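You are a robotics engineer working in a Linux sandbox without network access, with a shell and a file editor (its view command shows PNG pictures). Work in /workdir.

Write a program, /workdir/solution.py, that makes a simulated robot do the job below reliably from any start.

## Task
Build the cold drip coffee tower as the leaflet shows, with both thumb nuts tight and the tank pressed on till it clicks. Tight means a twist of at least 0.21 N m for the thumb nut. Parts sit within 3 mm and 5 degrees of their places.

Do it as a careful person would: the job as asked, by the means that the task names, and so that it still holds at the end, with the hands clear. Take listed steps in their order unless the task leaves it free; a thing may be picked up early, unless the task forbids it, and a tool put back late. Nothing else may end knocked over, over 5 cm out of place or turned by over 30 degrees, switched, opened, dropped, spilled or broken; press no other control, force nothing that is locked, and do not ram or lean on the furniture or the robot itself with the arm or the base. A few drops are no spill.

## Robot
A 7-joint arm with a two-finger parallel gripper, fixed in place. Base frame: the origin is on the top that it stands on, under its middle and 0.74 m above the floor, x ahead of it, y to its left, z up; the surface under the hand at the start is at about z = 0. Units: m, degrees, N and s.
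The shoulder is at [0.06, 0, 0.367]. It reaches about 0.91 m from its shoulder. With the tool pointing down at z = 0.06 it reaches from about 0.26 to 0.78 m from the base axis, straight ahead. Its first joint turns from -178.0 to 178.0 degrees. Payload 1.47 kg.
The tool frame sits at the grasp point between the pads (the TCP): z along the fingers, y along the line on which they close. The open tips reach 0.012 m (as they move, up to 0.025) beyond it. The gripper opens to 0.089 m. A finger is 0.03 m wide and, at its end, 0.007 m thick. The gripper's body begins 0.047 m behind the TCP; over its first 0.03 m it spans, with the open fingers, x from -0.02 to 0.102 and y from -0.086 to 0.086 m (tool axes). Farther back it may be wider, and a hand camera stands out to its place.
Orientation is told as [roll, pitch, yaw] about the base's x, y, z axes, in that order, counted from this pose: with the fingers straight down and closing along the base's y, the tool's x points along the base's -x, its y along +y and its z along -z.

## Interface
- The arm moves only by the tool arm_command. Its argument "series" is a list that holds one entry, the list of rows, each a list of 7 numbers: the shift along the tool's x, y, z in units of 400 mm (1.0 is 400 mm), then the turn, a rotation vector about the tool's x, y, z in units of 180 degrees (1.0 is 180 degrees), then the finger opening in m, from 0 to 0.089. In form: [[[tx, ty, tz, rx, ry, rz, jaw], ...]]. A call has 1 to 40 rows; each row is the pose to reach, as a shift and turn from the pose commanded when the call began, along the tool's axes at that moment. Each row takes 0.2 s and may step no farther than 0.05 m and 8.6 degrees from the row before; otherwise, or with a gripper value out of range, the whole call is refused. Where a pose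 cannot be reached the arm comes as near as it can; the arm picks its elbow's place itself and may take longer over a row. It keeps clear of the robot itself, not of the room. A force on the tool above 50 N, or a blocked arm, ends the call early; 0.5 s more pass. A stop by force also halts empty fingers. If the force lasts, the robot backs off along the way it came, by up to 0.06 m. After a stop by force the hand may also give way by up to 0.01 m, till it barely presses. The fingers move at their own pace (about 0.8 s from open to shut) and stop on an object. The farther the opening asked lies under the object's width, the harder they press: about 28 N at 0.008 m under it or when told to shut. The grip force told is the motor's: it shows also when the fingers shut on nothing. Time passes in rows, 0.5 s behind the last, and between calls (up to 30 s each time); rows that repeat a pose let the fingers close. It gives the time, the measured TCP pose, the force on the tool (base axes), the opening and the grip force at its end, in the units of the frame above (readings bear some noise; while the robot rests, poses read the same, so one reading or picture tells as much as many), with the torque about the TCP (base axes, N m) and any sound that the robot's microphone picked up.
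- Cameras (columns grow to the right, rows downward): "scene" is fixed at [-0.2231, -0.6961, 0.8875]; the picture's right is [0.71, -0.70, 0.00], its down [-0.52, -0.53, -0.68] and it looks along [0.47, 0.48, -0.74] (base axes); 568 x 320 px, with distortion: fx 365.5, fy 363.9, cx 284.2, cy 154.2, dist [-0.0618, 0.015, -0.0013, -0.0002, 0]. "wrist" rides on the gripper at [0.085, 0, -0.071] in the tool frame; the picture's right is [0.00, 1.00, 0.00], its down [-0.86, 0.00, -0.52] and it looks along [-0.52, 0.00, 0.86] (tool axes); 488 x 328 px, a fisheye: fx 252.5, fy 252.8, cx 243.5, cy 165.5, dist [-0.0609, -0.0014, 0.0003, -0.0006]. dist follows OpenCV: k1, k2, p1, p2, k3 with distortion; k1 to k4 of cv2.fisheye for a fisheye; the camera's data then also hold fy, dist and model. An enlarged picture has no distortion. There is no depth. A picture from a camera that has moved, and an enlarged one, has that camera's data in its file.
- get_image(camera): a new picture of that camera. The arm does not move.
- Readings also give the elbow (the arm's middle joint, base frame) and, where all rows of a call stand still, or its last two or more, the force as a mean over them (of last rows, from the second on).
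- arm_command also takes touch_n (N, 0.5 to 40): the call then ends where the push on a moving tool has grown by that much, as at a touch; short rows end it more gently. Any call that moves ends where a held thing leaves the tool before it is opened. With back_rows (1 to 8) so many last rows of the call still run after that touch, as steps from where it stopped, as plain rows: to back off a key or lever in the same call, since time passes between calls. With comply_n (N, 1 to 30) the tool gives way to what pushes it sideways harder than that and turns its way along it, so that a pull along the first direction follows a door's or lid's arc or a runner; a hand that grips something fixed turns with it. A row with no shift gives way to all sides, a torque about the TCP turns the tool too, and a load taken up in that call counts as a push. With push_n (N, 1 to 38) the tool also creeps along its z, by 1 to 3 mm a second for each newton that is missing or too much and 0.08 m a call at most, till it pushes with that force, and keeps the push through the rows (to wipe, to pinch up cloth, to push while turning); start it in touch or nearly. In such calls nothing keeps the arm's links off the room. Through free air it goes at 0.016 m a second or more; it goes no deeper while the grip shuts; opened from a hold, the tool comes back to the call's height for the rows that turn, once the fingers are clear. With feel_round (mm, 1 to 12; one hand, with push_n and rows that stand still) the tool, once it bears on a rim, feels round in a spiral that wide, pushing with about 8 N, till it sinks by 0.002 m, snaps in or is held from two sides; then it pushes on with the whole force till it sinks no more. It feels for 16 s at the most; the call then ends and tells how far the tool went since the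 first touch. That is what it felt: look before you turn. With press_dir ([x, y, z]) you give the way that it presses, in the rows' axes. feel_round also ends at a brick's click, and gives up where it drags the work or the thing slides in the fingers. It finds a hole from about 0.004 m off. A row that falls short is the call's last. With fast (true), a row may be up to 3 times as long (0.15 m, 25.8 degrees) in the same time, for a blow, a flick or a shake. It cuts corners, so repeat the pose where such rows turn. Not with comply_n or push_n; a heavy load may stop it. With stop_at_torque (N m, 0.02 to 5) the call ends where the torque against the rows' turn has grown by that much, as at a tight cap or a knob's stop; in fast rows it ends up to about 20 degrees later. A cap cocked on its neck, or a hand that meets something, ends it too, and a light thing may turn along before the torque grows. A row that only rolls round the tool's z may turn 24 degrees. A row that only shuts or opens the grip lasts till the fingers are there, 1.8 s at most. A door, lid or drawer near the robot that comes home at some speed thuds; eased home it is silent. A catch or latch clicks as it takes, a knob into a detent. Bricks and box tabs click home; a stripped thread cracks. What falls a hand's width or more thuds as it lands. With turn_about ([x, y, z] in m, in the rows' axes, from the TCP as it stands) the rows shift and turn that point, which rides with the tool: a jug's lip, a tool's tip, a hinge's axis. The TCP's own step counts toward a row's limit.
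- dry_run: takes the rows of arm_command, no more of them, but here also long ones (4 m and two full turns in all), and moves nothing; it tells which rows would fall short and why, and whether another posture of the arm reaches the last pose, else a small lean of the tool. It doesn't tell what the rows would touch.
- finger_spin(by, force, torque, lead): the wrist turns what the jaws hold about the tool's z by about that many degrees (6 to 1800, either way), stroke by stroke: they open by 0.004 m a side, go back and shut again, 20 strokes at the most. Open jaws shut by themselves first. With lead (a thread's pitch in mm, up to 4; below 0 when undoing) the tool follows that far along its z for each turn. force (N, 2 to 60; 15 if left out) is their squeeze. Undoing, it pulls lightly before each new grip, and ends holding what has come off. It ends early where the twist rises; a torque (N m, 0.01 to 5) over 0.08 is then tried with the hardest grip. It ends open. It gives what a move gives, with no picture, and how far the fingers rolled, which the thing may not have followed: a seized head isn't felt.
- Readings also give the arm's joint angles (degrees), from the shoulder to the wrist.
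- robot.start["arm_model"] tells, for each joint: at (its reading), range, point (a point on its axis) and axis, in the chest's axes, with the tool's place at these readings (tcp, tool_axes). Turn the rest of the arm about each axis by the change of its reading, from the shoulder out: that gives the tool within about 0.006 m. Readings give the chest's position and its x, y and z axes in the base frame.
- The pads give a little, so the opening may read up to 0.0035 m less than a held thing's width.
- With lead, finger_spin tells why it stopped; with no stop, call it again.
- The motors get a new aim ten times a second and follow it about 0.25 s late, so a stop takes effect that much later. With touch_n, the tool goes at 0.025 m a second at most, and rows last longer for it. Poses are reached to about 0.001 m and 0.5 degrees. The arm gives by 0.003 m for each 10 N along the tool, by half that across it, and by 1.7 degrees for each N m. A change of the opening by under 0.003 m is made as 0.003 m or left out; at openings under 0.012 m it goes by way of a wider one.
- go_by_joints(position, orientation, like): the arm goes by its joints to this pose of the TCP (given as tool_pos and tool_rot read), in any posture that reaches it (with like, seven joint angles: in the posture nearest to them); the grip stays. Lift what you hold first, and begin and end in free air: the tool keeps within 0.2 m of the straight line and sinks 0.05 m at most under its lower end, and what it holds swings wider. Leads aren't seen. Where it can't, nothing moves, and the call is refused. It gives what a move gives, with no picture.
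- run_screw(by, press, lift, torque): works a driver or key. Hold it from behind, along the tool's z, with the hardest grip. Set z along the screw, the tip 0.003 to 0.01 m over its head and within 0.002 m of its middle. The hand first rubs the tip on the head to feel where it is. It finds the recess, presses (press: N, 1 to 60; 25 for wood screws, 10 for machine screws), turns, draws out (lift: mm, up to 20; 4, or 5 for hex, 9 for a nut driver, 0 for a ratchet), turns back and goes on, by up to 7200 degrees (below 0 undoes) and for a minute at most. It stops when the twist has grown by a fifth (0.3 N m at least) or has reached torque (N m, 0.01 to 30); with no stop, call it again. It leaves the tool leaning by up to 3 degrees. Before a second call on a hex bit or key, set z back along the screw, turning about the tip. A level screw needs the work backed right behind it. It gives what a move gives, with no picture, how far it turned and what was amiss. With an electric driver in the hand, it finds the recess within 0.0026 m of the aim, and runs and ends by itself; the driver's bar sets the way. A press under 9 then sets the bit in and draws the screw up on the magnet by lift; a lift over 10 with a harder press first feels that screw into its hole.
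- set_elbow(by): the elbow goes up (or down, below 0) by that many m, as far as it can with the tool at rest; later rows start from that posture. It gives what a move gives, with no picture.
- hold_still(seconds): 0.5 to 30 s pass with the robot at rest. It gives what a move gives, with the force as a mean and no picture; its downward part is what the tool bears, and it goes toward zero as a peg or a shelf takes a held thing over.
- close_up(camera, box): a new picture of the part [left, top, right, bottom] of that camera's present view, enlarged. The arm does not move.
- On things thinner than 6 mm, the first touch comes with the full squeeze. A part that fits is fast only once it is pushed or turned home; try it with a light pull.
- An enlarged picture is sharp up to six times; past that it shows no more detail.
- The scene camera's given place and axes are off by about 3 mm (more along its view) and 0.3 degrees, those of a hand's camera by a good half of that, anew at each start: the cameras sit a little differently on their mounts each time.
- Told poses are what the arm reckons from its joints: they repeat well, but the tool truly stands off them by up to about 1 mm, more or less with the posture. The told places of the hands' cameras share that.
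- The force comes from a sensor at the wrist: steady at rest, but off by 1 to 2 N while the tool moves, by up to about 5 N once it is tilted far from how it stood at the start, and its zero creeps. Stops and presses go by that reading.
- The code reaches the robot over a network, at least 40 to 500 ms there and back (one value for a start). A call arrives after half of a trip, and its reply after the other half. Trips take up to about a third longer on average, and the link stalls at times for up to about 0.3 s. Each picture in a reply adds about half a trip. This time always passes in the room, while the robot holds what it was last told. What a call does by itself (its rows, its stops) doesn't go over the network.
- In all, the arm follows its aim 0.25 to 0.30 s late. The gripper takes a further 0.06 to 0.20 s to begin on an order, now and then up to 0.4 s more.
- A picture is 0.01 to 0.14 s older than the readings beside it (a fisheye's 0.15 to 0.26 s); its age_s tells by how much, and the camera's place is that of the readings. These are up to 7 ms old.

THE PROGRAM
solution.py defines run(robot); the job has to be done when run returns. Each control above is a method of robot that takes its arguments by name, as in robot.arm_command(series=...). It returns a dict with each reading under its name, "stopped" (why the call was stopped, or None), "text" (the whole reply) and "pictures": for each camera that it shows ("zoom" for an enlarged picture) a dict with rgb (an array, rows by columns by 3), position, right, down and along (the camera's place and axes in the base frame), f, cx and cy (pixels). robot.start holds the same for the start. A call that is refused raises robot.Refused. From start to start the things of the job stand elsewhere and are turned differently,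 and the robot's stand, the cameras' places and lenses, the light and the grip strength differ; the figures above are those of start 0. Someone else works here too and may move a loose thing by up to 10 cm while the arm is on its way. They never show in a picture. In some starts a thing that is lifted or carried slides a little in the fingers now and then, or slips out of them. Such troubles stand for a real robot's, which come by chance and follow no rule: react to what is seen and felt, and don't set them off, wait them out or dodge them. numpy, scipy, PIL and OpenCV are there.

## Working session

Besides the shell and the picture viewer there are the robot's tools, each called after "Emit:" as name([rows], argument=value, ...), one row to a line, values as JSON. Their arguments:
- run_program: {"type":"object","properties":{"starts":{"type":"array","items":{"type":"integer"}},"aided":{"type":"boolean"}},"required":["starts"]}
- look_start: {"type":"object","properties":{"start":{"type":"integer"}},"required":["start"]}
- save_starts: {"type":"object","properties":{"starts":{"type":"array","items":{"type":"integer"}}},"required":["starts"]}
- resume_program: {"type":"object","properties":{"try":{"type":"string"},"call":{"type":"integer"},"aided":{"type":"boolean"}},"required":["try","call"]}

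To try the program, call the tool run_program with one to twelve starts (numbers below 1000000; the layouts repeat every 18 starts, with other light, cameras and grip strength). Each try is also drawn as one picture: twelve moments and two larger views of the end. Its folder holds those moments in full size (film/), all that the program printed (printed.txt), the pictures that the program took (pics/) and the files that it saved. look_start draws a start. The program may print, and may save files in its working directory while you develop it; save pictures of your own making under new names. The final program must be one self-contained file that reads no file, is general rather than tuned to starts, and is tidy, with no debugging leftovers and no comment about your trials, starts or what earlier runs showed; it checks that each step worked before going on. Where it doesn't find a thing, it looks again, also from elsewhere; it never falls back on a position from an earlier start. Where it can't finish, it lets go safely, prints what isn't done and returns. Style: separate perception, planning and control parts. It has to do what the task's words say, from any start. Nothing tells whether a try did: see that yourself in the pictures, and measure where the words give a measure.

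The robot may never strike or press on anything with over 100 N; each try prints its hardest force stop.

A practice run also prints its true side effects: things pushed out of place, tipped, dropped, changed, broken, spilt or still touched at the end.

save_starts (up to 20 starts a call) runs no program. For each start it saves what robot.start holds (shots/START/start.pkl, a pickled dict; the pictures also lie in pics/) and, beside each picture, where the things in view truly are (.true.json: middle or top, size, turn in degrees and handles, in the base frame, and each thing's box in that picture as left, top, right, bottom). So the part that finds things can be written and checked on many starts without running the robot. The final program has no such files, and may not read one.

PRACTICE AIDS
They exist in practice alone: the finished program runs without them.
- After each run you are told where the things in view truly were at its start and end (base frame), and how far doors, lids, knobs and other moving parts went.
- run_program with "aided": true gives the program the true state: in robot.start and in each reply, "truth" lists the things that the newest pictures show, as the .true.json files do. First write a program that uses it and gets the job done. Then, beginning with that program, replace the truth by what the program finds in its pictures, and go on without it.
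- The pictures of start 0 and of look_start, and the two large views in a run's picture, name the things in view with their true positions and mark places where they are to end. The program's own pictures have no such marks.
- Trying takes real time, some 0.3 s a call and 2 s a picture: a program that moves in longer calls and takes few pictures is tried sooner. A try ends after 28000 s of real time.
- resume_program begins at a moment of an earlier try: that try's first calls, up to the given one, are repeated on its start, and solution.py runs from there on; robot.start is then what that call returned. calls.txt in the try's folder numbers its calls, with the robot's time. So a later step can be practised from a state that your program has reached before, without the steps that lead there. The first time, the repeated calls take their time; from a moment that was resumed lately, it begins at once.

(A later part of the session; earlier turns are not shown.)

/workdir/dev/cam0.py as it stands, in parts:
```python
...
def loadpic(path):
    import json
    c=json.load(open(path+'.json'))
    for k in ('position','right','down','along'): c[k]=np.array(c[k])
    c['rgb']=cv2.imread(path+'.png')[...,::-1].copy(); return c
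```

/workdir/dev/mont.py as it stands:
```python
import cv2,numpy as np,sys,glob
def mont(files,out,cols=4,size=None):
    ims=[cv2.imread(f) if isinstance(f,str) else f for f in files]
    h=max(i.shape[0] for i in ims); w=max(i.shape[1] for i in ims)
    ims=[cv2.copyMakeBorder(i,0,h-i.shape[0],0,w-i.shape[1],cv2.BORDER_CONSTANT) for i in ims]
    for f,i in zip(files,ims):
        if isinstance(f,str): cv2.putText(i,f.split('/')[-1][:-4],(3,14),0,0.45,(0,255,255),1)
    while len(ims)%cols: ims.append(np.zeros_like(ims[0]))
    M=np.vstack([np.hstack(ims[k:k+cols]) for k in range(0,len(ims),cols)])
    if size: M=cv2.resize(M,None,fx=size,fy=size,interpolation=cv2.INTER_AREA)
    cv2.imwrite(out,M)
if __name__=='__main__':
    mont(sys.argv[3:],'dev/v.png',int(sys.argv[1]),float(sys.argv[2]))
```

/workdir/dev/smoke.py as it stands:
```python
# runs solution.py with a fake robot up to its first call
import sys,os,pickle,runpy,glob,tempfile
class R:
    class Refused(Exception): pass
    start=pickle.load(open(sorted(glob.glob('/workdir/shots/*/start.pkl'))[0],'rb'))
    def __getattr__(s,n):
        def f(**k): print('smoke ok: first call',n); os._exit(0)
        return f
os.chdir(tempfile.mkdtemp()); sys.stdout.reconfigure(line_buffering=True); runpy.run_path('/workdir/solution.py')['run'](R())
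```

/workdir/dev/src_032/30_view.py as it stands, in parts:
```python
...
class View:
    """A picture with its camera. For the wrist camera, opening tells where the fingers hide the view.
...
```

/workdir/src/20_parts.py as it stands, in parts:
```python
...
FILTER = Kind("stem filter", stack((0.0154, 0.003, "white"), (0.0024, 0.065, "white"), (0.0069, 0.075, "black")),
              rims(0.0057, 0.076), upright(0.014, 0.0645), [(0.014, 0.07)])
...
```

View /workdir/dev/v.png

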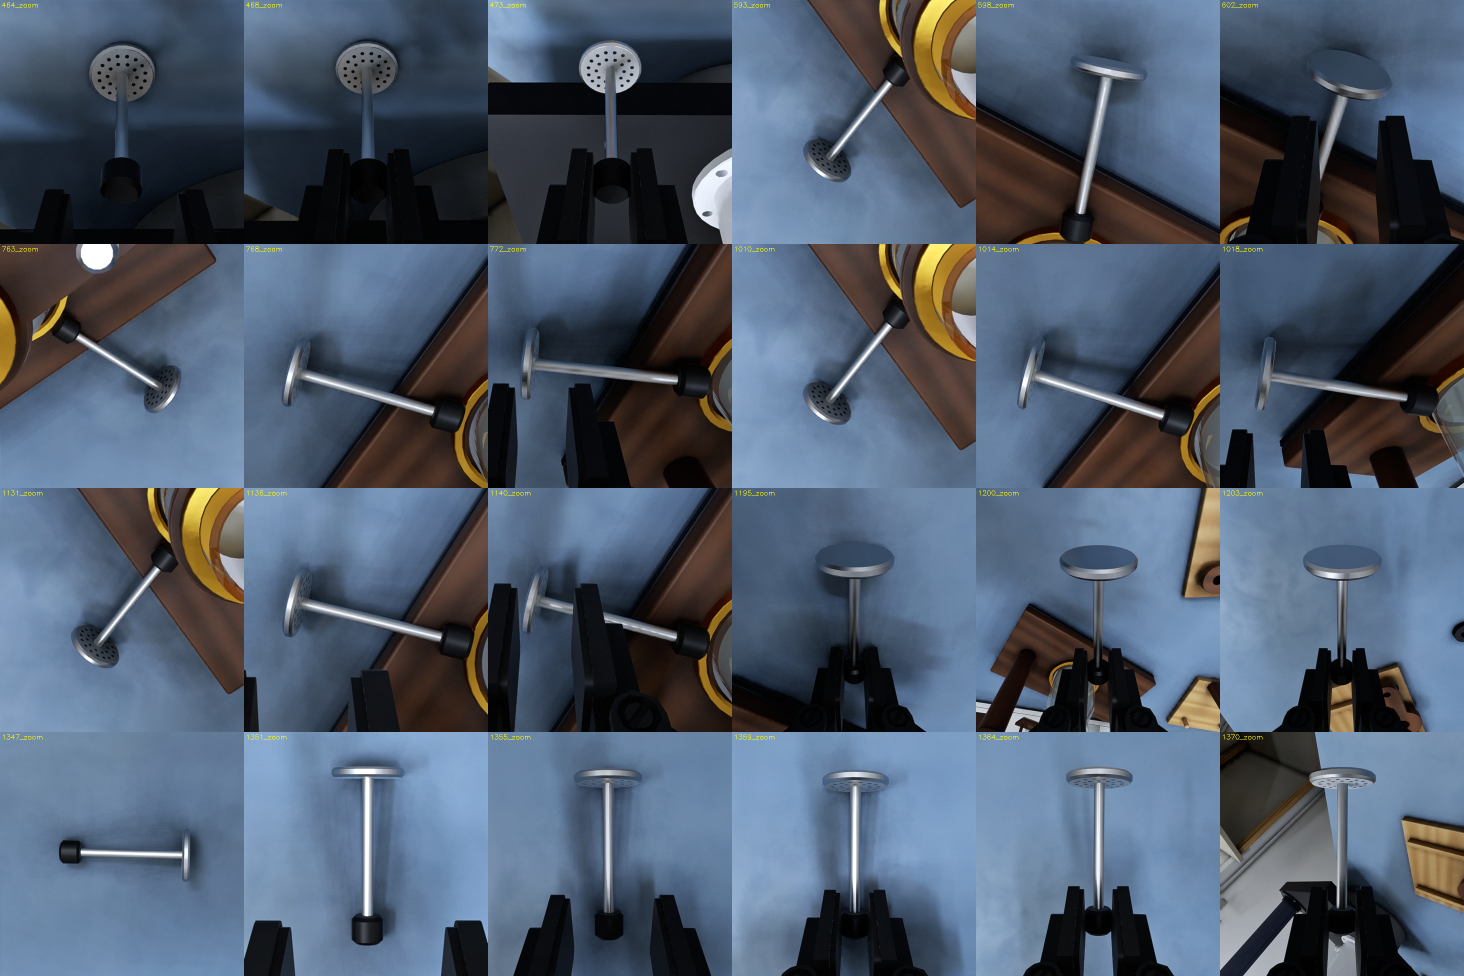

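```bash
cd /workdir; cat src/32_fit.py; cat runs/035_start187/pics/1370_zoom.json; sed -n 1,59p src/10_robot.py
```

```text
# ======================================================================================
# Perception: fitting a part's model to the edges in pictures
# ======================================================================================

# How far a thing is likely to be from where it is expected: along three axes (m) and about them (degrees).
SHIFTED = (0.003, 0.003, 0.0007, 0, 0, 2.5)
OFFSET = (0.002, 0.002, 0.0007, 0, 0, 0.6)
PROPPED = (0.003, 0.003, 0.001, 5, 5, 5)
GRIPPED = (0.001, 0.001, 0, 0, 0, 1.5)
HELD = (0.0008, 0.0008, 0, 0, 0, 0)
TURNED = (0.0012, 0.0012, 0, 0, 0, 4)
SLID = (0.005, 0.0002, 0.005, 0, 5, 0)
SEATED = (0.0012, 0.0012, 0.0008, 0, 0, 0.6)
LEANING = (0.001, 0.001, 0.001, 2, 2, 0)
LOOSENED = (0.002, 0.002, 0.004, 0, 0, 0)
TIPPED = (0.003, 0.003, 0.004, 5, 5, 4)


@dataclass
class Edges:
    """Points on a thing's edges in one view. Normals lie square to the line of sight and point outward."""
    points: np.ndarray
    tangents: np.ndarray
    normals: np.ndarray
    materials: np.ndarray
    outer: np.ndarray


def visible_edges(thing, view, screens=()):
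    """The edges of thing that neither it, nor the robot, nor the screening solids hide."""
    solids = thing.solids
    bodies = [s.grown(-0.0003, 0.0002) for s in solids]
    found = []
    for k, solid in enumerate(solids + [mark.moved(thing.at) for mark in thing.kind.marks]):
        points, tangents, outer = solid.edges(view.eye, thing.kind.edge_step)
        seen, outer = view.inside(points), outer & (solid.material != "rim")
        for body in bodies[:k] + bodies[k + 1:]:
            entry = body.entry(view.eye, points)
            if body.material != "glass":
                seen &= entry > (0.994 if solid.material == "rim" else 1.0)
            if body.material == solid.material:
                outer &= np.isinf(entry)
        normals = unit(np.cross(tangents, points - view.eye))
        normals *= np.sign(((points - solid.at[:3, 3]) * normals).sum(1, keepdims=True) + 1e-12)
        found.append([column[seen] for column in (points, tangents, normals, np.full(len(points), solid.material), outer)])
    columns = [np.concatenate(column) for column in zip(*found)]
    seen = np.ones(len(columns[0]), bool)
    for screen in [s.grown(0.0008, 0.0008) for s in view.hand + view.load + STAND] + list(screens):
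        if screen.material != "glass":
            seen &= screen.entry(view.eye, columns[0]) > 1
    return Edges(*(column[seen] for column in columns))


def colour_response(view, edges, offsets):
    """Along each outline point's normal: how well the part's material ends there."""
    span = max(2, int(round(0.006 / (offsets[1] - offsets[0]))))
    wider = np.linspace(-1, 1, len(offsets) + 2 * span) * (offsets[-1] + span * (offsets[1] - offsets[0]))
    pixels = view.project(edges.points[:, None] + edges.normals[:, None] * wider[:, None])
    like, used = np.zeros(pixels.shape[:2], np.float32), np.zeros(len(pixels), bool)
    for material in set(edges.materials[edges.outer]) & set(view.materials):
        rows = edges.outer & (edges.materials == material)
        like[rows], used[rows] = view.sample(view.materials[material], pixels[rows]), True
    step = np.r_[np.ones(span), 0, -np.ones(span)] / span
    return ndimage.correlate1d(like, step, axis=1)[:, span:-span].clip(0), used


def edge_response(view, edges, offsets):
    """Along each point's normal: how clearly an edge runs there."""
    distance = np.linalg.norm(edges.points - view.eye, axis=1).mean()
    blur = max(offsets[1] - offsets[0], distance / view.focal[0])
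    across = edges.points[:, None] + edges.normals[:, None] * offsets[:, None]
    levels = sum(view.sample(view.levels, view.project(across + edges.tangents[:, None] * blur * k))
                 for k in (-1.5, -0.5, 0.5, 1.5)) / 4
    sigma = blur / (offsets[1] - offsets[0])
    slope = ndimage.gaussian_filter1d(levels, sigma, axis=1, order=1, mode="nearest") * sigma * 2.5
    strength = np.linalg.norm(slope + 0.8 * (slope - slope.mean(2, keepdims=True)), axis=2)
    crest = strength / (ndimage.maximum_filter1d(strength, 2 * int(2 * sigma + 0.5) + 1, axis=1) + 1e-6)
    noise = 3.5 * view.grain * np.linalg.norm(np.exp(-np.maximum(levels, 1.8)), axis=2)
    return strength ** 2 / (strength ** 2 + noise ** 2 + 0.07 ** 2) * crest ** 4, np.ones(len(strength), bool)


def climb(responses, offsets, rates, slack):
    """The small motion that brings the edges onto the best responses, and the mean response there.

    Rates tell how each point moves along its normal with each freedom; slack is how far each is likely to go."""
    reach, rows, rates = offsets[-1], np.arange(len(rates)), rates * slack
    spacing = offsets[1] - offsets[0]

    def worth(motions, blur):
        smooth = np.pad(ndimage.gaussian_filter1d(responses, blur, axis=1), ((0, 0), (1, 1)))
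        columns = np.rint((motions @ rates.T + reach) / spacing).astype(int).clip(-1, len(offsets)) + 1
        return smooth[rows, columns].mean(1) * np.exp(-0.02 * (motions ** 2).sum(1))

    spread = np.minimum(1.2, 0.7 * reach / (np.abs(rates).max(0) + 1e-9))
    trials = np.random.default_rng(0).normal(size=(500, len(slack))) * spread * np.linspace(0, 1, 500)[:, None] ** 0.5
    motions = trials[np.argsort(-worth(trials, 2.5))[:5]]
    for motion in motions:
        for window in np.array([4, 3, 3, 2, 2, 1.5, 1.5, 1.2]) * spacing:
            near = responses * np.exp(-0.5 * ((offsets - (rates @ motion)[:, None]) / window) ** 2)
            peak = near.max(1)
            weights = peak ** 2 / window ** 2 / 4
            wanted = near ** 2 @ offsets / ((near ** 2).sum(1) + 1e-12)
            motion[:] = np.linalg.solve(rates.T * weights @ rates + np.eye(len(slack)), rates.T @ (weights * wanted))
    scores = worth(motions, 0.8)
    return motions[scores.argmax()] * slack, scores.max()


def nudged(T, frame, motion):
    """T after a small motion (shift, then rotation vector) along and about the axes of frame."""
    return frame @ pose(motion[:3], Rotation.from_rotvec(motion[3:]).as_matrix()) @ inverse(frame) @ T


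def edge_rates(edges, frame):
    arms = np.cross(edges.points - frame[:3, 3], edges.normals)
    return np.hstack([edges.normals @ frame[:3, :3], arms @ frame[:3, :3]])


def fit(thing, views, slack, reaches, respond=edge_response, screens=(), frame=None):
    """The thing moved to where it matches the views best, and how well it matches (0 to 1).

    Slack (three in m, three in degrees) counts along the axes of frame: by default the base's, at the thing."""
    slack = np.array(slack) * (1, 1, 1, *np.radians([1, 1, 1])) + 1e-7
    score = 0.0
    for reach in reaches:
        offsets, about = np.linspace(-reach, reach, 41), pose(thing.middle) if frame is None else frame
        responses, rates = [], []
        for view in views:
            edges = visible_edges(thing, view, screens)
            if len(edges.points) > 5:
                response, used = respond(view, edges, offsets)
                responses.append(response[used])
                rates.append(edge_rates(edges, about)[used])
        if sum(map(len, rates)) < 12:
            return thing, 0.0
        motion, score = climb(np.vstack(responses), offsets, np.vstack(rates), slack)
        thing = Thing(thing.kind, nudged(thing.at, about, motion))
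    return thing, score


def calibrate(base, looks):
    """The wrist camera's mounting error and the base's pose, from looks (lists of views) from several sides."""
    error, likely = np.eye(4), np.r_[[0.0017] * 3, [0.003] * 3, 0.01, 0.01, 0.0007, 0.001, 0.001, 0.05]
    total = np.zeros(12)
    for reaches, slack in (((0.007, 0.003), 0.003), ((0.002, 0.001), 0.001), ((0.001,), 0.0005)):
        rates, wanted = [], []
        for views in looks:
            views = [view.mount(error) for view in views]
            seen, score = fit(base, views, (slack,) * 3 + (150 * slack,) * 3, reaches)
            for view in views:
                edges = visible_edges(base, view)
                weights = score / (0.0003 + 0.001 * np.linalg.norm(edges.points - view.eye, axis=1))
                rates.append(np.hstack([-edge_rates(edges, view.at), edge_rates(edges, base.at)]) * weights[:, None])
                moved = apply(seen.at @ inverse(base.at), edges.points) - edges.points
                wanted.append((moved * edges.normals).sum(1) * weights)
        rates, wanted = np.vstack(rates), np.concatenate(wanted)
        step = least_squares(lambda p: np.r_[rates @ p - wanted, (total + p) / likely], np.zeros(12),
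                             loss="soft_l1", x_scale=likely).x
        total += step
        error, base = nudged(error, error, step[:6]), Thing(base.kind, nudged(base.at, base.at, step[6:]))
    return error, Thing(base.kind, pose(base.at[:3, 3], turn(Z, bearing(base.at[:3, 0]))))


def colour_share(thing, views, screens=()):
    """How well the colours of thing end at its outline (0 to 1)."""
    shares = [np.zeros(1)]
    for view in views:
        edges = visible_edges(thing, view, screens)
        if len(edges.points) > 5:
            response, used = colour_response(view, edges, np.linspace(-0.001, 0.001, 5))
            shares.append(response[used, 2])
    return np.concatenate(shares).mean()


def local_fit(thing, views, slack, screens=(), frame=None):
    """The thing fitted to the views, and how well they bear it out; None and 0 if they don't.

    It is tried where it is expected, and where edges or colours farther off draw it."""
    views, reach = [view for view in views if view is not None], 3.5 * max(slack[:3])
    starts = [thing] + [fit(thing, views, slack, (reach, reach / 2.5), respond, screens, frame)[0]
                        for respond in (edge_response, colour_response) if reach > 0.004]
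    fine = np.minimum(slack, (0.0012, 0.0012, 0.0012, 2, 2, 2))
    fits = [fit(start, views, fine, (0.0025, 0.001), edge_response, screens, frame)[0] for start in starts]
    shares = [evidence(seen, views, screens)[0] for seen in fits]
    worths = [(share + 0.5 * colour_share(seen, views, screens)) * (share > convincing(thing.kind) - 0.05)
              for seen, share in zip(fits, shares)]
    return (fits[int(np.argmax(worths))], max(worths)) if max(worths) > 0 else (None, 0.0)


def convincing(kind):
    """The share of its edges that a part shows at least, where it truly is."""
    return 0.47 if kind.clear else 0.7


def borne_out(thing, views, screens=()):
    return evidence(thing, views, screens)[0] > convincing(thing.kind) - 0.05


def evidence(thing, views, screens=()):
    """How well the views show the edges of thing (0 to 1), and the mean length of these edges."""
    found = [(view, visible_edges(thing, view, screens)) for view in views]
    responses = [edge_response(view, edges, np.linspace(-0.002, 0.002, 41))[0][:, 16:25].max(1)
                 for view, edges in found if len(edges.points) > 5]
    if not responses:
        return 0.0, 0.0
    return np.concatenate(responses).mean(), sum(map(len, responses)) * thing.kind.edge_step / len(views)
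{"position": [0.6084, 0.4028, 0.2445], "right": [0.5135, -0.6236, -0.5895], "down": [-0.0652, -0.7134, 0.6978], "along": [-0.8556, -0.3199, -0.407], "f": 523.7, "cx": 243.1, "cy": 258.0, "age_s": 0.192}
# ======================================================================================
# Models: the robot
# ======================================================================================

OPEN = 0.089
SHOULDER = np.array([0.06, 0.0, 0.367])
CAMERA = pose((0.085, 0.0, -0.071), np.column_stack([Y, (-0.8566, 0, -0.5159), (-0.5159, 0, 0.8566)]))
CAMERA_TILT = 31.06
STAND = [box((-0.135, 0.135), (-0.135, 0.215), (0.068, 0.1)), cylinder(0.125, (0.0, 0.07)),
         cylinder(0.064, (0.1, 0.3), 0.06)]
POLE = [cylinder(0.032, (0.1, 1.0), -0.095, 0.175), box((-0.15, 0.02), (0.1, 0.25), (0.78, 1.0))]


def finger_reach(opening):
    """How far the finger tips stand beyond the TCP; they advance as the hand shuts."""
    return np.sqrt(0.0547 ** 2 - (0.035 - (OPEN - opening) / 2) ** 2) - 0.030


def finger_solids(opening):
    tip, face = finger_reach(opening), opening / 2
    knuckle = np.interp(opening, (0, 0.021, 0.056, OPEN), (0.054, 0.062, 0.075, 0.087))
    rise = np.interp(opening, (0, 0.021, 0.056, OPEN), (-0.040, -0.045, -0.055, -0.069))
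    solids = []
    for side in (-1, 1):
        joint = (0, side * (face + 0.011), tip - 0.046)
        elbow = (0, side * (knuckle - 0.006), rise)
        solids += [box((-0.0155, 0.0155), (side * face, side * (face + 0.007)), (tip - 0.040, tip)),
                   box((-0.009, 0.009), (side * face, side * (face + 0.0135)), (tip - 0.040, tip - 0.009)),
                   bar(joint, (0, side * 0.02, -0.064), 0.013, 0.006),
                   bar(joint, elbow, 0.007, 0.008), bar(elbow, (0, side * 0.04, -0.085), 0.007, 0.007)]
    return solids


def palm_solids():
    return [box((-0.023, 0.031), (-0.051, 0.051), (-0.075, -0.047)),
            box((-0.031, 0.035), (-0.051, 0.051), (-0.112, -0.075)),
            box((-0.037, 0.037), (-0.048, 0.048), (-0.152, -0.112)),
            box((-0.057, -0.03), (-0.016, 0.016), (-0.121, -0.082)),
            Solid(pose((0.095, 0, -0.084), turn(Y, -CAMERA_TILT)), (0.0125, 0.013, 0.0125)),
            Solid(pose((0.06, 0, -0.106), turn(Y, -CAMERA_TILT)), (0.031, 0.005, 0.005)),
            box((-0.011, 0.011), (-0.053, -0.03), (-0.176, -0.154)), cylinder(0.041, (-0.24, -0.15))]


@lru_cache(maxsize=None)
def finger_points(opening):
    return np.vstack([s.skin(0.005) for s in finger_solids(opening)])


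@lru_cache(maxsize=None)
def palm_points():
    return np.vstack([s.skin(0.008) for s in palm_solids()])


def hand_points(opening):
    """Points on the hand's surface, in the tool's frame."""
    return np.vstack([finger_points(round(opening, 3)), palm_points()])
```

```bash
cd /workdir; grep -n "" runs/035_start187/calls.txt | sed -n 1140,1162p | cut -d: -f2; ls runs/027_start151 | head -30; cat dev/hook.py; cat dev/build.sh
```

```text
1140 2139.7 s arm_command
1141 2144.0 s arm_command
1142 2146.9 s arm_command
1143 2148.1 s arm_command
1144 2150.1 s arm_command
1145 2151.5 s arm_command
1146 2154.4 s go_by_joints
1147 2155.5 s hold_still
1148 2155.6 s get_image
1149 2158.4 s go_by_joints
1150 2159.5 s hold_still
1151 2159.6 s get_image
1152 2162.4 s go_by_joints
1153 2163.5 s hold_still
1154 2163.6 s get_image
1155 2168.6 s go_by_joints
1156 2169.7 s hold_still
1157 2169.8 s close_up
1158 2176.0 s go_by_joints
1159 2178.6 s go_by_joints
1160 2180.3 s go_by_joints
1161 2181.3 s hold_still
1162 2181.4 s get_image
calls.txt
d001_guess.pkl
d002_identify.pkl
d003_identify.pkl
d004_identify.pkl
d005_identify.pkl
d006_identify.pkl
d007_identify.pkl
d008_identify.pkl
d009_identify.pkl
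d010_identify.pkl
d011_identify.pkl
d012_identify.pkl
d013_identify.pkl
d014_identify.pkl
d015_identify.pkl
d016_identify.pkl
d017_identify.pkl
d018_sight.pkl
d019_sight.pkl
d020_tipped.pkl
d021_tipped.pkl
d022_fit_held.pkl
d023_tipped.pkl
d024_tipped.pkl
d025_fit_held.pkl
d026_sight_seat.pkl
d027_sight_seat.pkl
d028_sight_seat.pkl
d029_fit_held.pkl


# ---------------- dev hook (never part of the final program) ----------------
import time as _tm, pickle as _pk, traceback as _tb, os as _os, copy as _cp
np.set_printoptions(precision=4,suppress=True,linewidth=200)
_KINDS={k.name:k for k in PARTS+[BASE,ROD,RODS,PEG_BOARD,RACK,SOMETHING,LEAFLET,LEAFLET_FOOT]}
_R=None; _B=None; _N=[0]
def _t(th): return None if th is None else (th.kind.name,th.at.copy())
def _s(th): return 'None' if th is None else '%s %s t%.1f y%.1f'%(th.kind.name,np.round(th.middle*1000,1).tolist(),th.tilt,bearing(th.at[:3,0] if th.tilt<45 or th.tilt>135 else th.at[:3,2]))
def _v(v):
    d={k:x for k,x in v.__dict__.items() if k not in('levels','materials','hand','rgb','load')}; d['free']=None
    d['load']=[(s.at,s.half,s.material) for s in v.load]; d['jpg']=cv2.imencode('.png',v.rgb)[1]; return d
def _sol(ss): return [(s.at,tuple(s.half),s.material) for s in ss]
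def _dump(tag,obj):
    _N[0]+=1; _pk.dump(obj,open('d%03d_%s.pkl'%(_N[0],tag),'wb')); return 'd%03d'%_N[0]
def _world(w): return dict(table=_sol([w.table]),unknown=w.unknown,fixtures=_sol(w.fixtures),boards=[_t(t) for t in w.boards],base=_t(w.base),loose=[_t(t) for t in w.loose],built=[_t(t) for t in w.built])
def _unworld(d,w=None):
    T=lambda t:None if t is None else Thing(_KINDS[t[0]],t[1])
    w=w or World(None); w.table=Solid(*d['table'][0]); w.unknown=d['unknown']; w.fixtures=[Solid(*s) for s in d['fixtures']]
    w.boards=[T(t) for t in d['boards']]; w.base=T(d['base']); w.loose=[T(t) for t in d['loose']]; w.built=[T(t) for t in d['built']]; return w
def _wrap(cls,name,before=None,after=None):
    fn=getattr(cls,name)
    def g(self,*a,**k):
        if before: before(self,*a,**k)
        t0=_tm.process_time()
        try: r=fn(self,*a,**k)
        except Trouble as e: _R.note('!!',name,type(e).__name__,e); raise
        if after: after(self,r,_tm.process_time()-t0,*a,**k)
        return r
    setattr(cls,name,g)
def _hs(m): return str(m.thing.kind.fitting.index(m.hold)) if m.hold in m.thing.kind.fitting else 'F%.0f/%.0f'%(m.hold.width*1e3,angle_between(m.pick.poses[-1][:3,2],-Z))
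def _truth(th):
    c=[t for t in _R.__dict__.get('truth',[]) if np.linalg.norm(np.array(t['centre'])-th.middle)<0.02]
    return ' TRUE %s'%[(t['name'],t['centre'],t['tilt']) for t in c] if c else ''
def _install():
    global local_fit
    lf=local_fit
    def local_fit(thing,views,slack,screens=(),frame=None):
        vs=[v for v in views if v is not None]; r,w=lf(thing,views,slack,screens,frame)
        f=r or thing; ev=evidence(f,vs,screens)
        import sys; who=sys._getframe(1).f_code.co_name
        if who=='identify': return r,w
        if who=='<genexpr>': who='tipped'
        tag=_dump(who.strip('_'),dict(thing=_t(thing),fit=_t(f),views=[_v(v) for v in vs],slack=slack,frame=frame,screens=_sol(screens),tool=_B.arm.at))
        _R.note(tag,who,'w%.2f'%w if r else 'REJECT','ev%.2f len%.2f'%ev,'d',np.round((f.middle-thing.middle)*1000,1).tolist(),'%.1fdeg'%gap(f.at,thing.at)[1],_s(f),_truth(f))
        return r,w
    def state(b,step):
        _pk.dump(dict(world=_world(b.world),error=b.camera.error,tint=b.camera.tint,start=_START,jaw=b.arm.jaw,call=_R.n),open('state%02d.pkl'%len(b.world.built),'wb'))
        _R.note('=== STEP',len(b.world.built),step.kind.name,'call',_R.n)
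    _wrap(Builder,'do',state)
    _wrap(Finder,'guess',None,lambda f,r,t,kinds,toppled=False:_R.note('guess %.1fs'%t,len(kinds),toppled,'; '.join(_s(x) for x in r),
        _dump('guess',dict(views=[_v(v) for v in f.views],world=_world(_B.world),found=[_t(x) for x in r],kinds=[k.name for k in kinds])) if len(r)<len(kinds) or kinds[0] is not BASE and kinds[0] in PARTS else ''))
    _wrap(Finder,'long_shots',None,lambda f,r,t,kinds:_R.note('long shots %.1fs'%t,'; '.join(_s(x) for x in r)))
    fi=Finder.__init__
    def init(f,world,views,around,radius,ruled_out=()): fi(f,world,views,around,radius,ruled_out); f.args=(_world(world),around,radius)
    Finder.__init__=init
    _wrap(Finder,'identify',None,lambda f,r,t,kinds,g,le:_R.note(_dump('identify',dict(views=[_v(v) for v in f.views],guess=_t(g),args=f.args,found=[_t(x) for x in r])),'identify %.1fs'%t,np.round(f.args[1]*1000).tolist(),'; '.join(_s(x)+' ev%.2f'%evidence(x,f.views)[0] for x in r)))
    _wrap(Planner,'move',None,lambda p,m,t,*a:_R.note('move %.1fs'%t,_s(m.thing),'hold',_hs(m),'room %.1f'%(m.pick.room*1000),'spot',None if m.spot is None else _s(Thing(m.thing.kind,m.spot))))
    _wrap(Scout,'_calibrate',None,lambda s,r,t:_R.note('calib',s.camera.error[:3,3]*1000,Rotation.from_matrix(s.camera.error[:3,:3]).as_rotvec(degrees=True),_s(s.world.base)))
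    _wrap(Hand,'check',None,lambda h,r,t:_R.note('in hand',np.round(inverse(h.hold.tool)[:3,3]*1000,1).tolist(),np.round(inverse(h.hold.tool)[:3,2],3).tolist()))
    _wrap(Fitter,'_insert',None,lambda b,r,t,step,tool:_R.note('insert',r,np.round((b.arm.at[:3,3]-tool[:3,3])*1000,1).tolist()))
    _wrap(Fitter,'_feel_past',None,lambda b,r,t,narrow,pr,f,m:_R.note('past',r,'%.1f'%((b.arm.at[2,3]-narrow)*1000),b.arm.force-f,b.arm.moment-m))
    if _os.path.exists('/workdir/dev/EXP.py'): exec(open('/workdir/dev/EXP.py').read(),globals())
    _wrap(Builder,'_recover',lambda b,step,tr:_R.note('RECOVER',type(tr).__name__,tr))
    _wrap(Arm,'travel')
    _wrap(Hand,'drag',lambda h,m:_R.note('DRAG',m.drag))
    if DROPS:
        import zlib; rng=np.random.default_rng(zlib.crc32(repr(_START['joint angles']).encode()+_START['pictures']['wrist']['rgb'].tobytes()))
        plan={int(k):int(rng.integers(1,7)) for k in rng.choice([0,1,3,4,5,6,7,8,9,10,11,12,13,15],DROPS,replace=False)}; _R.note('DROPS',plan)
        def drop(arm,*a,**k):
            n=len(_B.world.built)
            if n in plan and _B.hand.holds() and _B.hand.kind is STEPS[n].kind and arm.at[2,3]>0.1:
                plan[n]-=1
                if plan[n]<=0:
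                    del plan[n]; _R.note('FORCED DROP',_s(_B.hand.part)); j=arm.jaw; arm.set_jaw(j+0.03); arm.rest(); arm.set_jaw(j); raise Trouble('forced drop')
        _wrap(Arm,'_by_joints',None,drop); _wrap(Arm,'go',None,drop)
_run=run
def run(robot):
    global _R,_B,_START
    _R=_Log(robot); _START=robot.start; _install()
    init=Builder.__init__
    def binit(b,r):
        global _B,_START
        _B=b
        if not RESUME: return init(b,r)
        d=_pk.load(open(RESUME,'rb')); now=r.start; _START=r.start=d['start']; init(b,r); b.arm._read(now if 'tool_pos' in now else robot.hold_still(seconds=0.5))
        _unworld(d['world'],b.world); b.camera.error,b.camera.tint,b.arm.jaw=d['error'],d['tint'],d['jaw']; b.scout.explore=lambda:None
        do=b.do; b.do=lambda step:do(step) if len(b.world.built)<=STEPS.index(step)<=LAST else None
    Builder.__init__=binit
    if not RESUME:
        do=Builder.do; Builder.do=lambda b,step:do(b,step) if STEPS.index(step)<=LAST else None
    try: _run(_R)
    except Exception: _R.note(_tb.format_exc()); print(_tb.format_exc()[-600:])
    _R.note('END'); _pk.dump(dict(world=_world(_B.world),start=_START,error=_B.camera.error,tint=_B.camera.tint,jaw=_B.arm.jaw),open('end.pkl','wb'))
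#!/bin/bash
# build.sh final | build.sh [LAST [RESUME_STATE]]
cd /workdir
if [ "$1" = final ]; then cat src/*.py > solution.py
else (cat src/*.py dev/logrobot.py dev/hook.py; echo "LAST=${1:-99}; RESUME='${2}'; DROPS=${DROPS:-0}") > solution.py; fi
python3 -c "import ast;ast.parse(open('solution.py').read())"; python3 -m pyflakes solution.py 2>/dev/null | head
python3 dev/smoke.py
```

```bash
cd /workdir; cat > /tmp/a.py <<'E'
exec(open('/workdir/dev/env.py').read())
P='/workdir/runs/035_start187/pics/'
print(FILTER.stances)
for n in (1187,1191,1195,1200,1203,1351,1355,1359,1364,1370):
    v=View(loadpic(P+f'{n}_zoom'),0.014); T=v.tool
    print(n,T[:3,3],'x',T[:3,0],'y',T[:3,1],'z',T[:3,2])
E
python3 /tmp/a.py; sed -n 1128,1146p runs/035_start187/calls.txt; cat dev/logrobot.py
```

```text
[0, 97]
1187 [ 0.3325 -0.0309  0.1458] x [-0.8748  0.4846  0.0007] y [0.4846 0.8747 0.0003] z [-0.0005  0.0007 -1.    ]
1191 [ 0.3305 -0.0303  0.0432] x [-0.8625  0.5061 -0.0069] y [ 0.5062  0.8624 -0.0057] z [ 0.0031 -0.0084 -1.    ]
1195 [ 0.3316 -0.0306  0.0256] x [-0.8625  0.5061 -0.0071] y [ 0.5061  0.8624 -0.0053] z [ 0.0035 -0.0082 -1.    ]
1200 [ 0.331  -0.0304  0.1452] x [-0.8625  0.506  -0.0077] y [ 0.506   0.8625 -0.0065] z [ 0.0033 -0.0095 -1.    ]
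1203 [0.494  0.3203 0.13  ] x [ 0.7993  0.601  -0.0046] y [ 0.601  -0.7992 -0.0051] z [-0.0067  0.0013 -1.    ]
1351 [0.4902 0.3173 0.15  ] x [0.6928 0.5207 0.4989] y [ 0.602  -0.7985 -0.0025] z [ 0.3971  0.3021 -0.8667]
1355 [0.4894 0.3155 0.0481] x [0.6927 0.5113 0.5087] y [ 0.595  -0.8037 -0.0024] z [ 0.4076  0.3044 -0.861 ]
1359 [0.4886 0.3171 0.03  ] x [0.6834 0.5138 0.5188] y [ 0.6021 -0.7984 -0.0024] z [ 0.413  0.314 -0.855]
1364 [0.4862 0.3157 0.1499] x [0.6835 0.514  0.5184] y [ 0.602  -0.7985 -0.002 ] z [ 0.4129  0.3135 -0.8552]
1370 [0.5165 0.3435 0.2271] x [ 0.4973  0.7761 -0.3878] y [ 0.5135 -0.6236 -0.5895] z [-0.6993  0.094  -0.7087]
1128 2125.9 s arm_command
1129 2127.1 s arm_command
1130 2128.2 s hold_still
1131 2128.3 s close_up
1132 2129.5 s arm_command
1133 2130.3 s arm_command
1134 2131.5 s arm_command
1135 2132.6 s hold_still
1136 2132.7 s close_up
1137 2137.2 s go_by_joints
1138 2138.3 s hold_still
1139 2138.4 s close_up
1140 2139.7 s arm_command
1141 2144.0 s arm_command
1142 2146.9 s arm_command
1143 2148.1 s arm_command
1144 2150.1 s arm_command
1145 2151.5 s arm_command
1146 2154.4 s go_by_joints

import pickle as _pk, time as _tm
class _Log:
    """dev only: logs every call to log.txt"""
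    def __init__(s,r): s._r=r; s.start=r.start; s.Refused=r.Refused; s.f=open('log.txt','w'); s.n=0; s.calls=[]; s.t0=_tm.time()
    def note(s,*a): print('#',*a,file=s.f,flush=True)
    def __getattr__(s,name):
        fn=getattr(s._r,name)
        def call(**kw):
            k2={k:(('%d rows->'%len(v[0]))+str(np.round(np.array(v[0][-1])*[400,400,400,180,180,180,1000],1).tolist()) if k=='series' else (np.round(v,3).tolist() if not isinstance(v,str) else v)) for k,v in kw.items()}
            s.n+=1
            try: r=fn(**kw)
            except s.Refused as e:
                print(s.n,name,k2,'REFUSED',e,file=s.f,flush=True); raise
            std=('time_s','tool_pos','tool_rot','contact_force','moment','opening','grip_force','joint angles')
            skip=std+('elbow','joints allow','chest ','truth')
            extra=' | '.join(l for l in r['text'].split('\n') if not l.startswith(skip))
            print(s.n,'[%.0f]'%(_tm.time()-s.t0),name,k2,*[r[k] for k in std if k in r],extra if name not in('close_up','get_image') else '',file=s.f,flush=True)
            s.truth=r.get('truth') or s.__dict__.get('truth',[])
            return r
        return call
```

```bash
cd /workdir; grep -h -B1 REFUSED runs/0{2,3}*/log.txt | grep -v '^--' | sed -E 's/ +/ /g' | cut -c1-420 | awk '/REFUSED/{print "   R " $0; next} {print "P " $0}' | tail -40; grep -c REFUSED runs/0{2,3}*/log.txt | grep -v ':0'; cat runs/035_start183/printed.txt | uniq -c
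```

```text
P 3 [24] go_by_joints {'position': [0.284, -0.144, 0.345], 'orientation': [-31.42, -41.974, -135.558], 'like': [-84.178, -1.616, 66.259, 120.479, -15.083, 108.142, -49.007]} 14.7 [0.2831, -0.144, 0.345] [-31.4, -41.8, -135.5] [-0.1, 0.5, -0.4] [-0.06, 0.02, 0.03] 0.0889 0.0 [-81.0, -1.7, 63.0, 120.6, -15.1, 108.0, -49.2] 
   R 4 go_by_joints {'position': [0.107, -0.061, 0.408], 'orientation': [53.958, -20.528, 41.431], 'like': [-97.057, -37.333, 30.317, 140.158, 3.034, 128.685, 47.185]} REFUSED it found no way there; nothing moved
P 9 [37] go_by_joints {'position': [-0.047, -0.195, 0.37], 'orientation': [16.504, -2.061, 8.79], 'like': [-115.382, -38.035, 2.929, 141.464, -5.191, 91.623, 58.151]} 26.2 [-0.0475, -0.1947, 0.3699] [16.5, -2.0, 8.7] [-0.4, -0.2, 0.5] [0.0, -0.06, -0.02] 0.0889 0.2 [-113.5, -38.0, 1.5, 141.4, -5.9, 91.8, 59.2] 
   R 10 go_by_joints {'position': [0.146, -0.028, 0.353], 'orientation': [49.901, -31.97, 32.767], 'like': [-95.54, -38.923, 26.978, 151.089, 17.864, 122.644, 50.41]} REFUSED it found no way there; nothing moved
P # in hand [-8.5, 0.8, 30.2] [0.509, -0.06, -0.859]
   R 890 go_by_joints {'position': [0.552, 0.058, 0.22], 'orientation': [-3.982, 30.603, -176.409], 'like': [-27.122, 4.501, 34.865, 147.301, 10.168, -1.799, -7.953]} REFUSED it found no way there; nothing moved
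P 4 [115] go_by_joints {'position': [0.301, -0.135, 0.406], 'orientation': [-15.953, -18.226, -167.057], 'like': [-44.844, -19.207, 13.109, 121.218, 2.767, 101.549, -43.715]} 35.4 [0.3011, -0.1347, 0.4063] [-16.0, -18.3, -167.0] [0.5, 0.9, 0.3] [-0.14, 0.11, 0.06] 0.0888 0.1 [-42.7, -19.0, 11.4, 121.1, 2.4, 101.6, -43.0] 
   R 5 go_by_joints {'position': [0.108, -0.061, 0.408], 'orientation': [53.951, -20.549, 41.428], 'like': [-97.088, -37.313, 30.317, 140.136, 3.035, 128.698, 47.17]} REFUSED it found no way there; nothing moved
P 984 [3218] go_by_joints {'position': [0.331, -0.054, 0.179], 'orientation': [1.296, -44.964, 104.226], 'like': [-88.837, 10.915, 55.758, 142.324, 21.637, 67.925, 29.648]} 1623.0 [0.3303, -0.0545, 0.1787] [1.0, -45.1, 104.2] [-0.2, 0.8, -0.7] [-0.12, -0.03, 0.03] 0.054 26.2 [-85.5, 10.1, 52.2, 142.3, 22.7, 68.3, 28.6] 
   R 985 go_by_joints {'position': [0.382, -0.071, 0.42], 'orientation': [-0.025, 75.198, -116.497], 'like': [-150.375, 60.63, 111.217, 145.248, 23.074, 64.75, -97.504]} REFUSED it found no way there; nothing moved
runs/026_start136/log.txt:2
runs/027_start144/log.txt:1
runs/027_start160/log.txt:1
runs/032_start172/log.txt:1
      1 Trying again: the wide-hole shelf is not held so that it can be put in its place.
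      1 Trying again: the wide-hole shelf is not where it was.
      1 Trying again: the arm was stopped: stopped in row 1: the held thing left the tool; the commanded pose is now the measured one.
      1 Trying again: the arm finds no way.
      1 Trying again: the arm was stopped: stopped in row 1: the held thing left the tool; the commanded pose is now the measured one.
     17 Trying again: the arm finds no way.
      1 Trying again: the arm was stopped: stopped in row 2: the held thing left the tool; the commanded pose is now the measured one.
      1 The tower is built.
```

```bash
cd /workdir; awk '{printf "%s:%s:%s ", $1, int($2), substr($4,1,2)}' runs/035_start183/calls.txt | tr ' ' '\n' | awk -F: '{s=s $3; if (NR%50==0){print $1,$2,s; s=""}} END{print s}' | sed 's/hocl/Z/g; s/hoge/W/g; s/ar/a/g; s/go/G/g; s/cl/z/g; s/fi/F/g; s/ge/w/g; s/ho/h/g'; cat src/85_fitter.py
```

```text
50 60 aGWGWGGWGGWGWGWGWGWGWGWGGZzzwGZzzwGZz
100 164 zwGZzzwGGZzGZGZGZGZzzGZzGZzzzGZGZaGGZaa
150 239 ZaaZaaaZGGaZzaZzzaaaaaaaaaaaaaaaaZahaGGZaah
200 311 zaaZaaaZGGaZzaZzzaaaaaaaaZahaGGZaaZaaZaaah
250 396 zGGaZzzaZzzzaaaaaZaZaGZaaZaaaZaaaZGGGZaaa
300 465 aaGGZaGWGWGWGZaGZaaZaaZaaaZGGGaZzzaZzzz
350 534 aahaaaaaaaZaaaaaaaaaZaaaaZaZaGGGZaaZaaZaaah
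400 602 zGGGaZaZzaaaaaaaZaZaGGGZaaZaaZaaaZGGGaZah
450 671 zzaaaaaaaZaZaGZaaZaaZaaaZGGaZzzaZzzzaaaaaa
500 738 aaZaZaGGZaaZaaZaaaZGGGaZzzaZzzzaaaaaaaZah
550 796 zaGZaaZaaZaaaZGGaZzzaZzzzaahaaaaaaaZaaaaaaa
600 854 aaaaaaZaaaZaZaGGZaaZaaZaaaZGaZzzaZzzzaaaa
650 913 aaaZaZaGGZaaZaaZaaaZGGaZzzaZzzzaaaaaaaaZa
700 985 ZaGGGZaaZaaZaahaaaGWGWGWGZaGGZaaZaaZaaa
750 1074 ZGGaZzzaZzzzaaaaaaaaaaaaZaZFZaZFZaZFZaZ
800 1215 FZaZFZaZFZaZFZaZFZaZFZaZFZaZFZaZFh
850 1332 zaZFZaZFZaZFZaZFZaZFaZaZGGZaaZaaZaaa
900 1410 ZGaaaaaaaGZaaZaaZaahaaaGGWGWGWGZzaGGZaaZ
950 1484 aaZaaaZGaaaaaaaGZaaZaaZaaaZGaaaaaaaGZaaZaa
1000 1555 ZaaaZGaaaaaaaGZaaZaaZaaaZGaaaaaaaGZaaZaaZ
1050 1628 aaaZGaaaaaaaGZaaZaaZaaaZGaaaaaaaGZaaZaaZaa
1100 1701 aZGaaaaaaaGZaaZaaZaaaZGaaaaaaaGZaaZaaZaaah
1150 1775 zGaaaaaaaGZaaZaaZaaaZGaaaaaaaGZaaZaaZaaaZG
1200 1852 aaaaaaaGZaaZaaZaaaZGaaaaaaaGZaaZaaZaaaZGaa
1250 1925 aaaaaGZaaZaaZaaaZGaaaaaaaGZaaZaaZaaaZGaaaa
1300 2000 aaaGZaaZaaZaaaZGaaaaaaaGZaaZaaZaaaZGaaaaaa
1350 2077 aGZaaZaaZaaahaaaGGWGWGWGZGZaGZaaZaaZaaa
1400 2176 ZaaZaaaaaaaaGGGGWGWGWGWGZaGGZaaZaaZaaaZ
1450 2265 aZaaaaaaGGWGGWGWGZGZaGGZaaZaaZaaaZGGZaa
1500 2331 aaaaGWGGWGWGZaGZaaZaaZaaaZGGaZzzaZzzzaaa
1550 2497 aZaZFZaZFZaZFZaZFZaZFZaZFZaZFZaZFh
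1600 2663 zaZFZaZFZaZFZaZFZaZFZaZFZaZFZaZaFah
1650 2728 zaZaGGZaaZaaZaaaZGGaZaZzaaaaaaaaaaaaaaaZah
1700 2804 zaGGZaaZaaZaaaZGGZaaaaaGZaaZaaZaaaZGGaZa
1750 2872 ZzaaaaaaaaZaZaGGZaaZaaZaaaZGGaZaZzaaaaaZ
aZ


# ======================================================================================
# Control: building parts in
# ======================================================================================

# Small steps aside, along the tool's x and y, at which a part that meets a rim is tried.
PROBES = sorted((0.0012 * (a * X + b * heading(60)) for a in range(-2, 3) for b in range(-2, 3) if abs(a + b) < 3),
                key=lambda aside: np.linalg.norm(aside * (1, 1.25, 0) + 0.0001 * X))


class Fitter:
    """Brings the part in the hand onto its seat, fastens it, and looks whether it sits right."""
    TIGHT, PITCH, STROKE = 0.3, 1.25, 140

    def __init__(self, hand):
        self.hand, self.arm, self.camera, self.planner, self.world = hand, hand.arm, hand.camera, hand.planner, hand.world

    def _side_looks(self, spots):
        """Enlarged pictures of the spots (a point and a margin each) from both sides of the present pose."""
        hover, views = self.arm.aim, []
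        aside = unit(hover[:3, 1] * (1, 1, 0)) * 0.04
        for look in [T for T in (shifted(hover, aside), shifted(hover, -aside))
                     if self.planner.can_shift(self.arm.joints, T, self.hand.points)] or [hover]:
            self.arm.go(look)
            views += [self.camera.zoom(point, margin, self.hand.part.solids) for point, margin in spots]
        return views

    def _sight_seat(self, step):
        """The step's seat, as the camera shows it from here. The tower is moved as far as it is seen to have moved."""
        base, mate = self.world.base, self.world.mate(step)
        mouth = apply(step.seat(mate), Z * step.depth)
        if mate is base:
            tips = [(apply(base.at, (x, 0, ROD_TOP - 0.008)), 0.024) for x in (-ROD_X, ROD_X)]
            views = self._side_looks([(base.solids[0].skin(0.05), 0.015)] + tips)
            plate, _ = local_fit(base, views[::3], SHIFTED, self.world.standing(base))
            self.world.move_tower((plate or base).at)
            del views[::3]
            model, floor, slack = Thing(RODS, base.at), 0.172, OFFSET if plate else SHIFTED
        else:
            views = self._side_looks([(mouth, 0.04)])
            model, floor, slack = mate, mouth[2] - 0.03, SHIFTED
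        screens = [box((-2, 2), (-2, 2), (-1, floor))] + [s for t in self.world.built if t is not mate for s in t.solids]
        seen, _ = local_fit(model, views, slack, screens)
        if seen is None:
            raise TowerShifted(f"the {mate.kind.name} is not where it was")
        self.world.move_tower(seen.at @ inverse(model.at) @ base.at)
        seat = step.seat(Thing(mate.kind, seen.at))
        if step.x:
            rod = Thing(ROD, seen.at @ pose(X * step.x))
            seat = shifted(seat, (local_fit(rod, views, SEATED, screens)[0] or rod).middle - rod.middle)
        return seat

    def _enter(self, step, tool):
        """Tries a round part at its mouth and a little beside it, and tells whether it has gone in."""
        rest, mouth, rim = tool[2, 3] + step.proud, tool[2, 3] + step.depth, -np.inf
        probed, inside = (mouth - 0.006, mouth - 0.004) if step.deep else (rest - 0.004, rest + 0.0022)
        for count, aside in enumerate(PROBES):
            if count:
                rim = max(rim, self.arm.at[2, 3])
                self.arm.rise(max(rim + 0.003, mouth + 0.003))
                self.arm.go(shifted(tool, turn(Z, bearing(tool[:3, 1]) - 90) @ aside + Z * (self.arm.aim - tool)[2, 3]))
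            for touch in (4, 8):
                self.hand.lower(probed, slowly=mouth + 0.006 - probed, touch=touch)
                if self.arm.at[2, 3] < max(inside, rim - 0.0038) or not self.hand.holds():
                    return True
        return False

    def _feel_past(self, narrow, probes, force, moment):
        """Lowers a shelf bit by bit past the level narrow, giving way to what pushes or turns it, and tells whether it got by.

        Force and moment are those of the free hand. Where the shelf just bears on something, it tries the next probe."""
        sidesteps = list(np.diff(probes, axis=0))
        for _ in range(70):
            level, middle = self.arm.at[2, 3], pose(self.hand.part.middle)
            push = self.arm.force - force
            twist = (self.arm.moment - moment + np.cross((self.arm.at - middle)[:3, 3], push))[2]
            aside = unit(push * (1, 1, 0)) * 0.0005 * (np.hypot(*push[:2]) > 0.9)
            askew = np.sign(twist) * 0.3 * (abs(twist) > 0.035)
            if push[2] > 0.55 or self.arm.stopped:
                if not sidesteps:
                    break
                self.arm.rise(level + 0.003)
                aside = aside if aside.any() or askew else sidesteps.pop(0)
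            elif level < narrow - 0.006:
                return True
            drop = np.clip(level - narrow - 0.002, 0.0015, 0.005)
            self.arm.line(middle @ pose(aside - Z * drop, turn(Z, askew)) @ inverse(middle) @ self.arm.aim, 0.0015, touch_n=8)
        return False

    def _thread(self, step, tool):
        """Brings a shelf over the rods' tips and past the ends of their threads, and tells whether it got there.

        An end that bears on a rod tips the shelf in the fingers till it is wedged, so it is looked at behind both narrows."""
        mouth = tool[2, 3] + step.depth
        self.hand.lower(mouth + 0.005, slowly=0.0)
        self.arm.rest()
        free, hold = (self.arm.force, self.arm.moment), self.hand.hold
        for narrow, spread in ((mouth, 1.0), (mouth - THREAD, 0.5)):
            if not self._feel_past(narrow, np.array(PROBES) * spread, *free):
                return False
            self.hand.check()
            if gap(self.hand.hold.tool, hold.tool)[1] > 3:
                return False
        return True

    def _insert(self, step, tool):
        """Lowers the part till it rests on its seat, where the tool is at the pose tool, and tells whether it got there."""
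        if not (self._enter if step.kind.round else self._thread)(step, tool):
            return False
        rest = tool[2, 3] + step.proud
        for touch in (6, 10) if step.deep else ():
            if self.arm.at[2, 3] > rest + 0.0015 and self.hand.holds():
                self.hand.lower(rest - 0.005, slowly=0.013, touch=touch)
        return not step.deep or self.arm.at[2, 3] < rest + 0.005

    def _press(self, clicks):
        """Presses the tank on, ever harder, till more than that many clicks have been heard; tells whether they have."""
        for force in (12, 24, 32, 38, 38):
            if self.arm.clicks == clicks and self.hand.holds():
                self.arm.push_down(force)
        return self.arm.clicks > clicks

    def _draw_off(self, jaw, free):
        """Takes a part that has not reached its seat off again. One that would lift the tower is let go of instead."""
        start = self.arm.aim
        self.arm.rise(start[2, 3] + 0.006)
        if self.arm.force[2] < free[2] - 7:
            self.arm.line(start)
            part = self.hand.let_go(jaw)
            raise Astray(f"the {part.kind.name} is stuck on the tower", part.middle)
        self.hand.withdraw()

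    def build_in(self, step):
        """Brings the part in the hand to its seat, and lets go of it there."""
        seat = step.seat(self.world.mate(step))
        way = self.hand.way_to(seat, TOWER_TOP)
        clicks = self.arm.clicks
        for _ in range(2):
            self.arm.travel(way.joints, self.hand.points)
            sighted = self._sight_seat(step)
            self.hand.check()
            if self.hand.sits_badly():
                raise Trouble(f"the {step.kind.name} has slid in the fingers")
            tool = sighted @ inverse(seat) @ way.at @ self.hand.hold.tool
            self.arm.go(shifted(tool, Z * (way.poses[0] - way.poses[-1])[2, 3]))
            self.hand.free_level, free = self.arm.aim[2, 3], self.arm.force
            if self._insert(step, tool) and (step.kind is not TANK or self._press(clicks)):
                break
            self._draw_off(way.jaw, free)
        else:
            raise Trouble(f"the {step.kind.name} does not go onto its seat")
        hover = self.hand.free_level
        self.hand.let_go(way.jaw)
        self.hand.free_level = max(hover, self.hand.free_level)
        return sighted

    def _nut_grip(self, nut, rise=0.0):
        """The tool's pose at the start of a stroke."""
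        axes = tool_axes(bearing(nut.middle - SHOULDER) + 180 + self.STROKE / 2)
        return pose(nut.at[:3, 3] + Z * (NUT.fitting[0].tool[2, 3] + rise), axes)

    def reach_nut(self, nut):
        """Brings the open fingers from elsewhere round a nut that sits on its rod."""
        jaw = NUT.fitting[0].width + 0.018
        joints = self.planner.posture(self._nut_grip(nut, 0.08), hand_points(jaw)[::3])
        if joints is None:
            raise Trouble("the hand cannot get at the thumb nut")
        self.arm.set_jaw(jaw)
        self.arm.travel(joints, hand_points(jaw)[::3])
        self.hand.free_level = self.arm.aim[2, 3]
        self.hand.lower(self._nut_grip(nut)[2, 3], slowly=0.02)

    def tighten(self, seat, level):
        """Turns the nut that sits level over seat till it is tight. Each stroke is set on it by sight."""
        nut = Thing(NUT, shifted(seat, Z * level))
        for _ in range(30):
            views = [self.hand.look(nut)]
            self.arm.go(self._nut_grip(nut))
            views.append(self.hand.look(nut))
            seen, _ = local_fit(nut, views, SEATED)
            seen = seen or local_fit(nut, views, LOOSENED)[0]
            if seen is None:
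                raise Astray("the thumb nut is not on its rod", nut.middle)
            if gap(self._nut_grip(seen), self.arm.aim)[0] > 0.0006:
                self.arm.go(self._nut_grip(seen))
            if self.arm.spin(self.STROKE, self.TIGHT, self.PITCH) and seen.at[2, 3] < seat[2, 3] + 0.0025:
                return shifted(seat, (seen.at - seat)[:3, 3] * (1, 1, 0))
            nut = Thing(NUT, shifted(seen.at, -Z * 0.001 * self.PITCH * self.STROKE / 360))
        raise Trouble("the thumb nut does not get tight")

    def sits_right(self, step, seat, views):
        """Whether the views show the part on its seat; if so it is entered as built."""
        part = Thing(step.kind, seat)
        may_tip = step.kind.round and not step.x
        seen, worth = local_fit(part, views, LEANING if may_tip else SEATED, self.world.standing())
        tipped, gain = local_fit(part, views, TIPPED, self.world.standing()) if may_tip else (None, 0.0)
        seen = tipped if gain > worth + 0.08 else seen
        if seen is None:
            return False
        off = seen.middle - part.middle
        if np.hypot(*off[:2]) > (0.0045 if step.x else 0.003) or abs(off[2]) > 0.0025 or seen.tilt > 3.5:
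            return False
        self.world.built.append(Thing(step.kind, shifted(seat, off * (1, 1, 0))))
        return True

    def leave(self, step, seat):
        """Takes the open hand up and away, and tells whether the part is seen on its seat on the way."""
        part = Thing(step.kind, seat)
        self.arm.rise(self.arm.aim[2, 3] + 0.02)
        views = [self.hand.look(part)]
        self.hand.withdraw()
        return self.sits_right(step, seat, views + [self.hand.look(part)])
```

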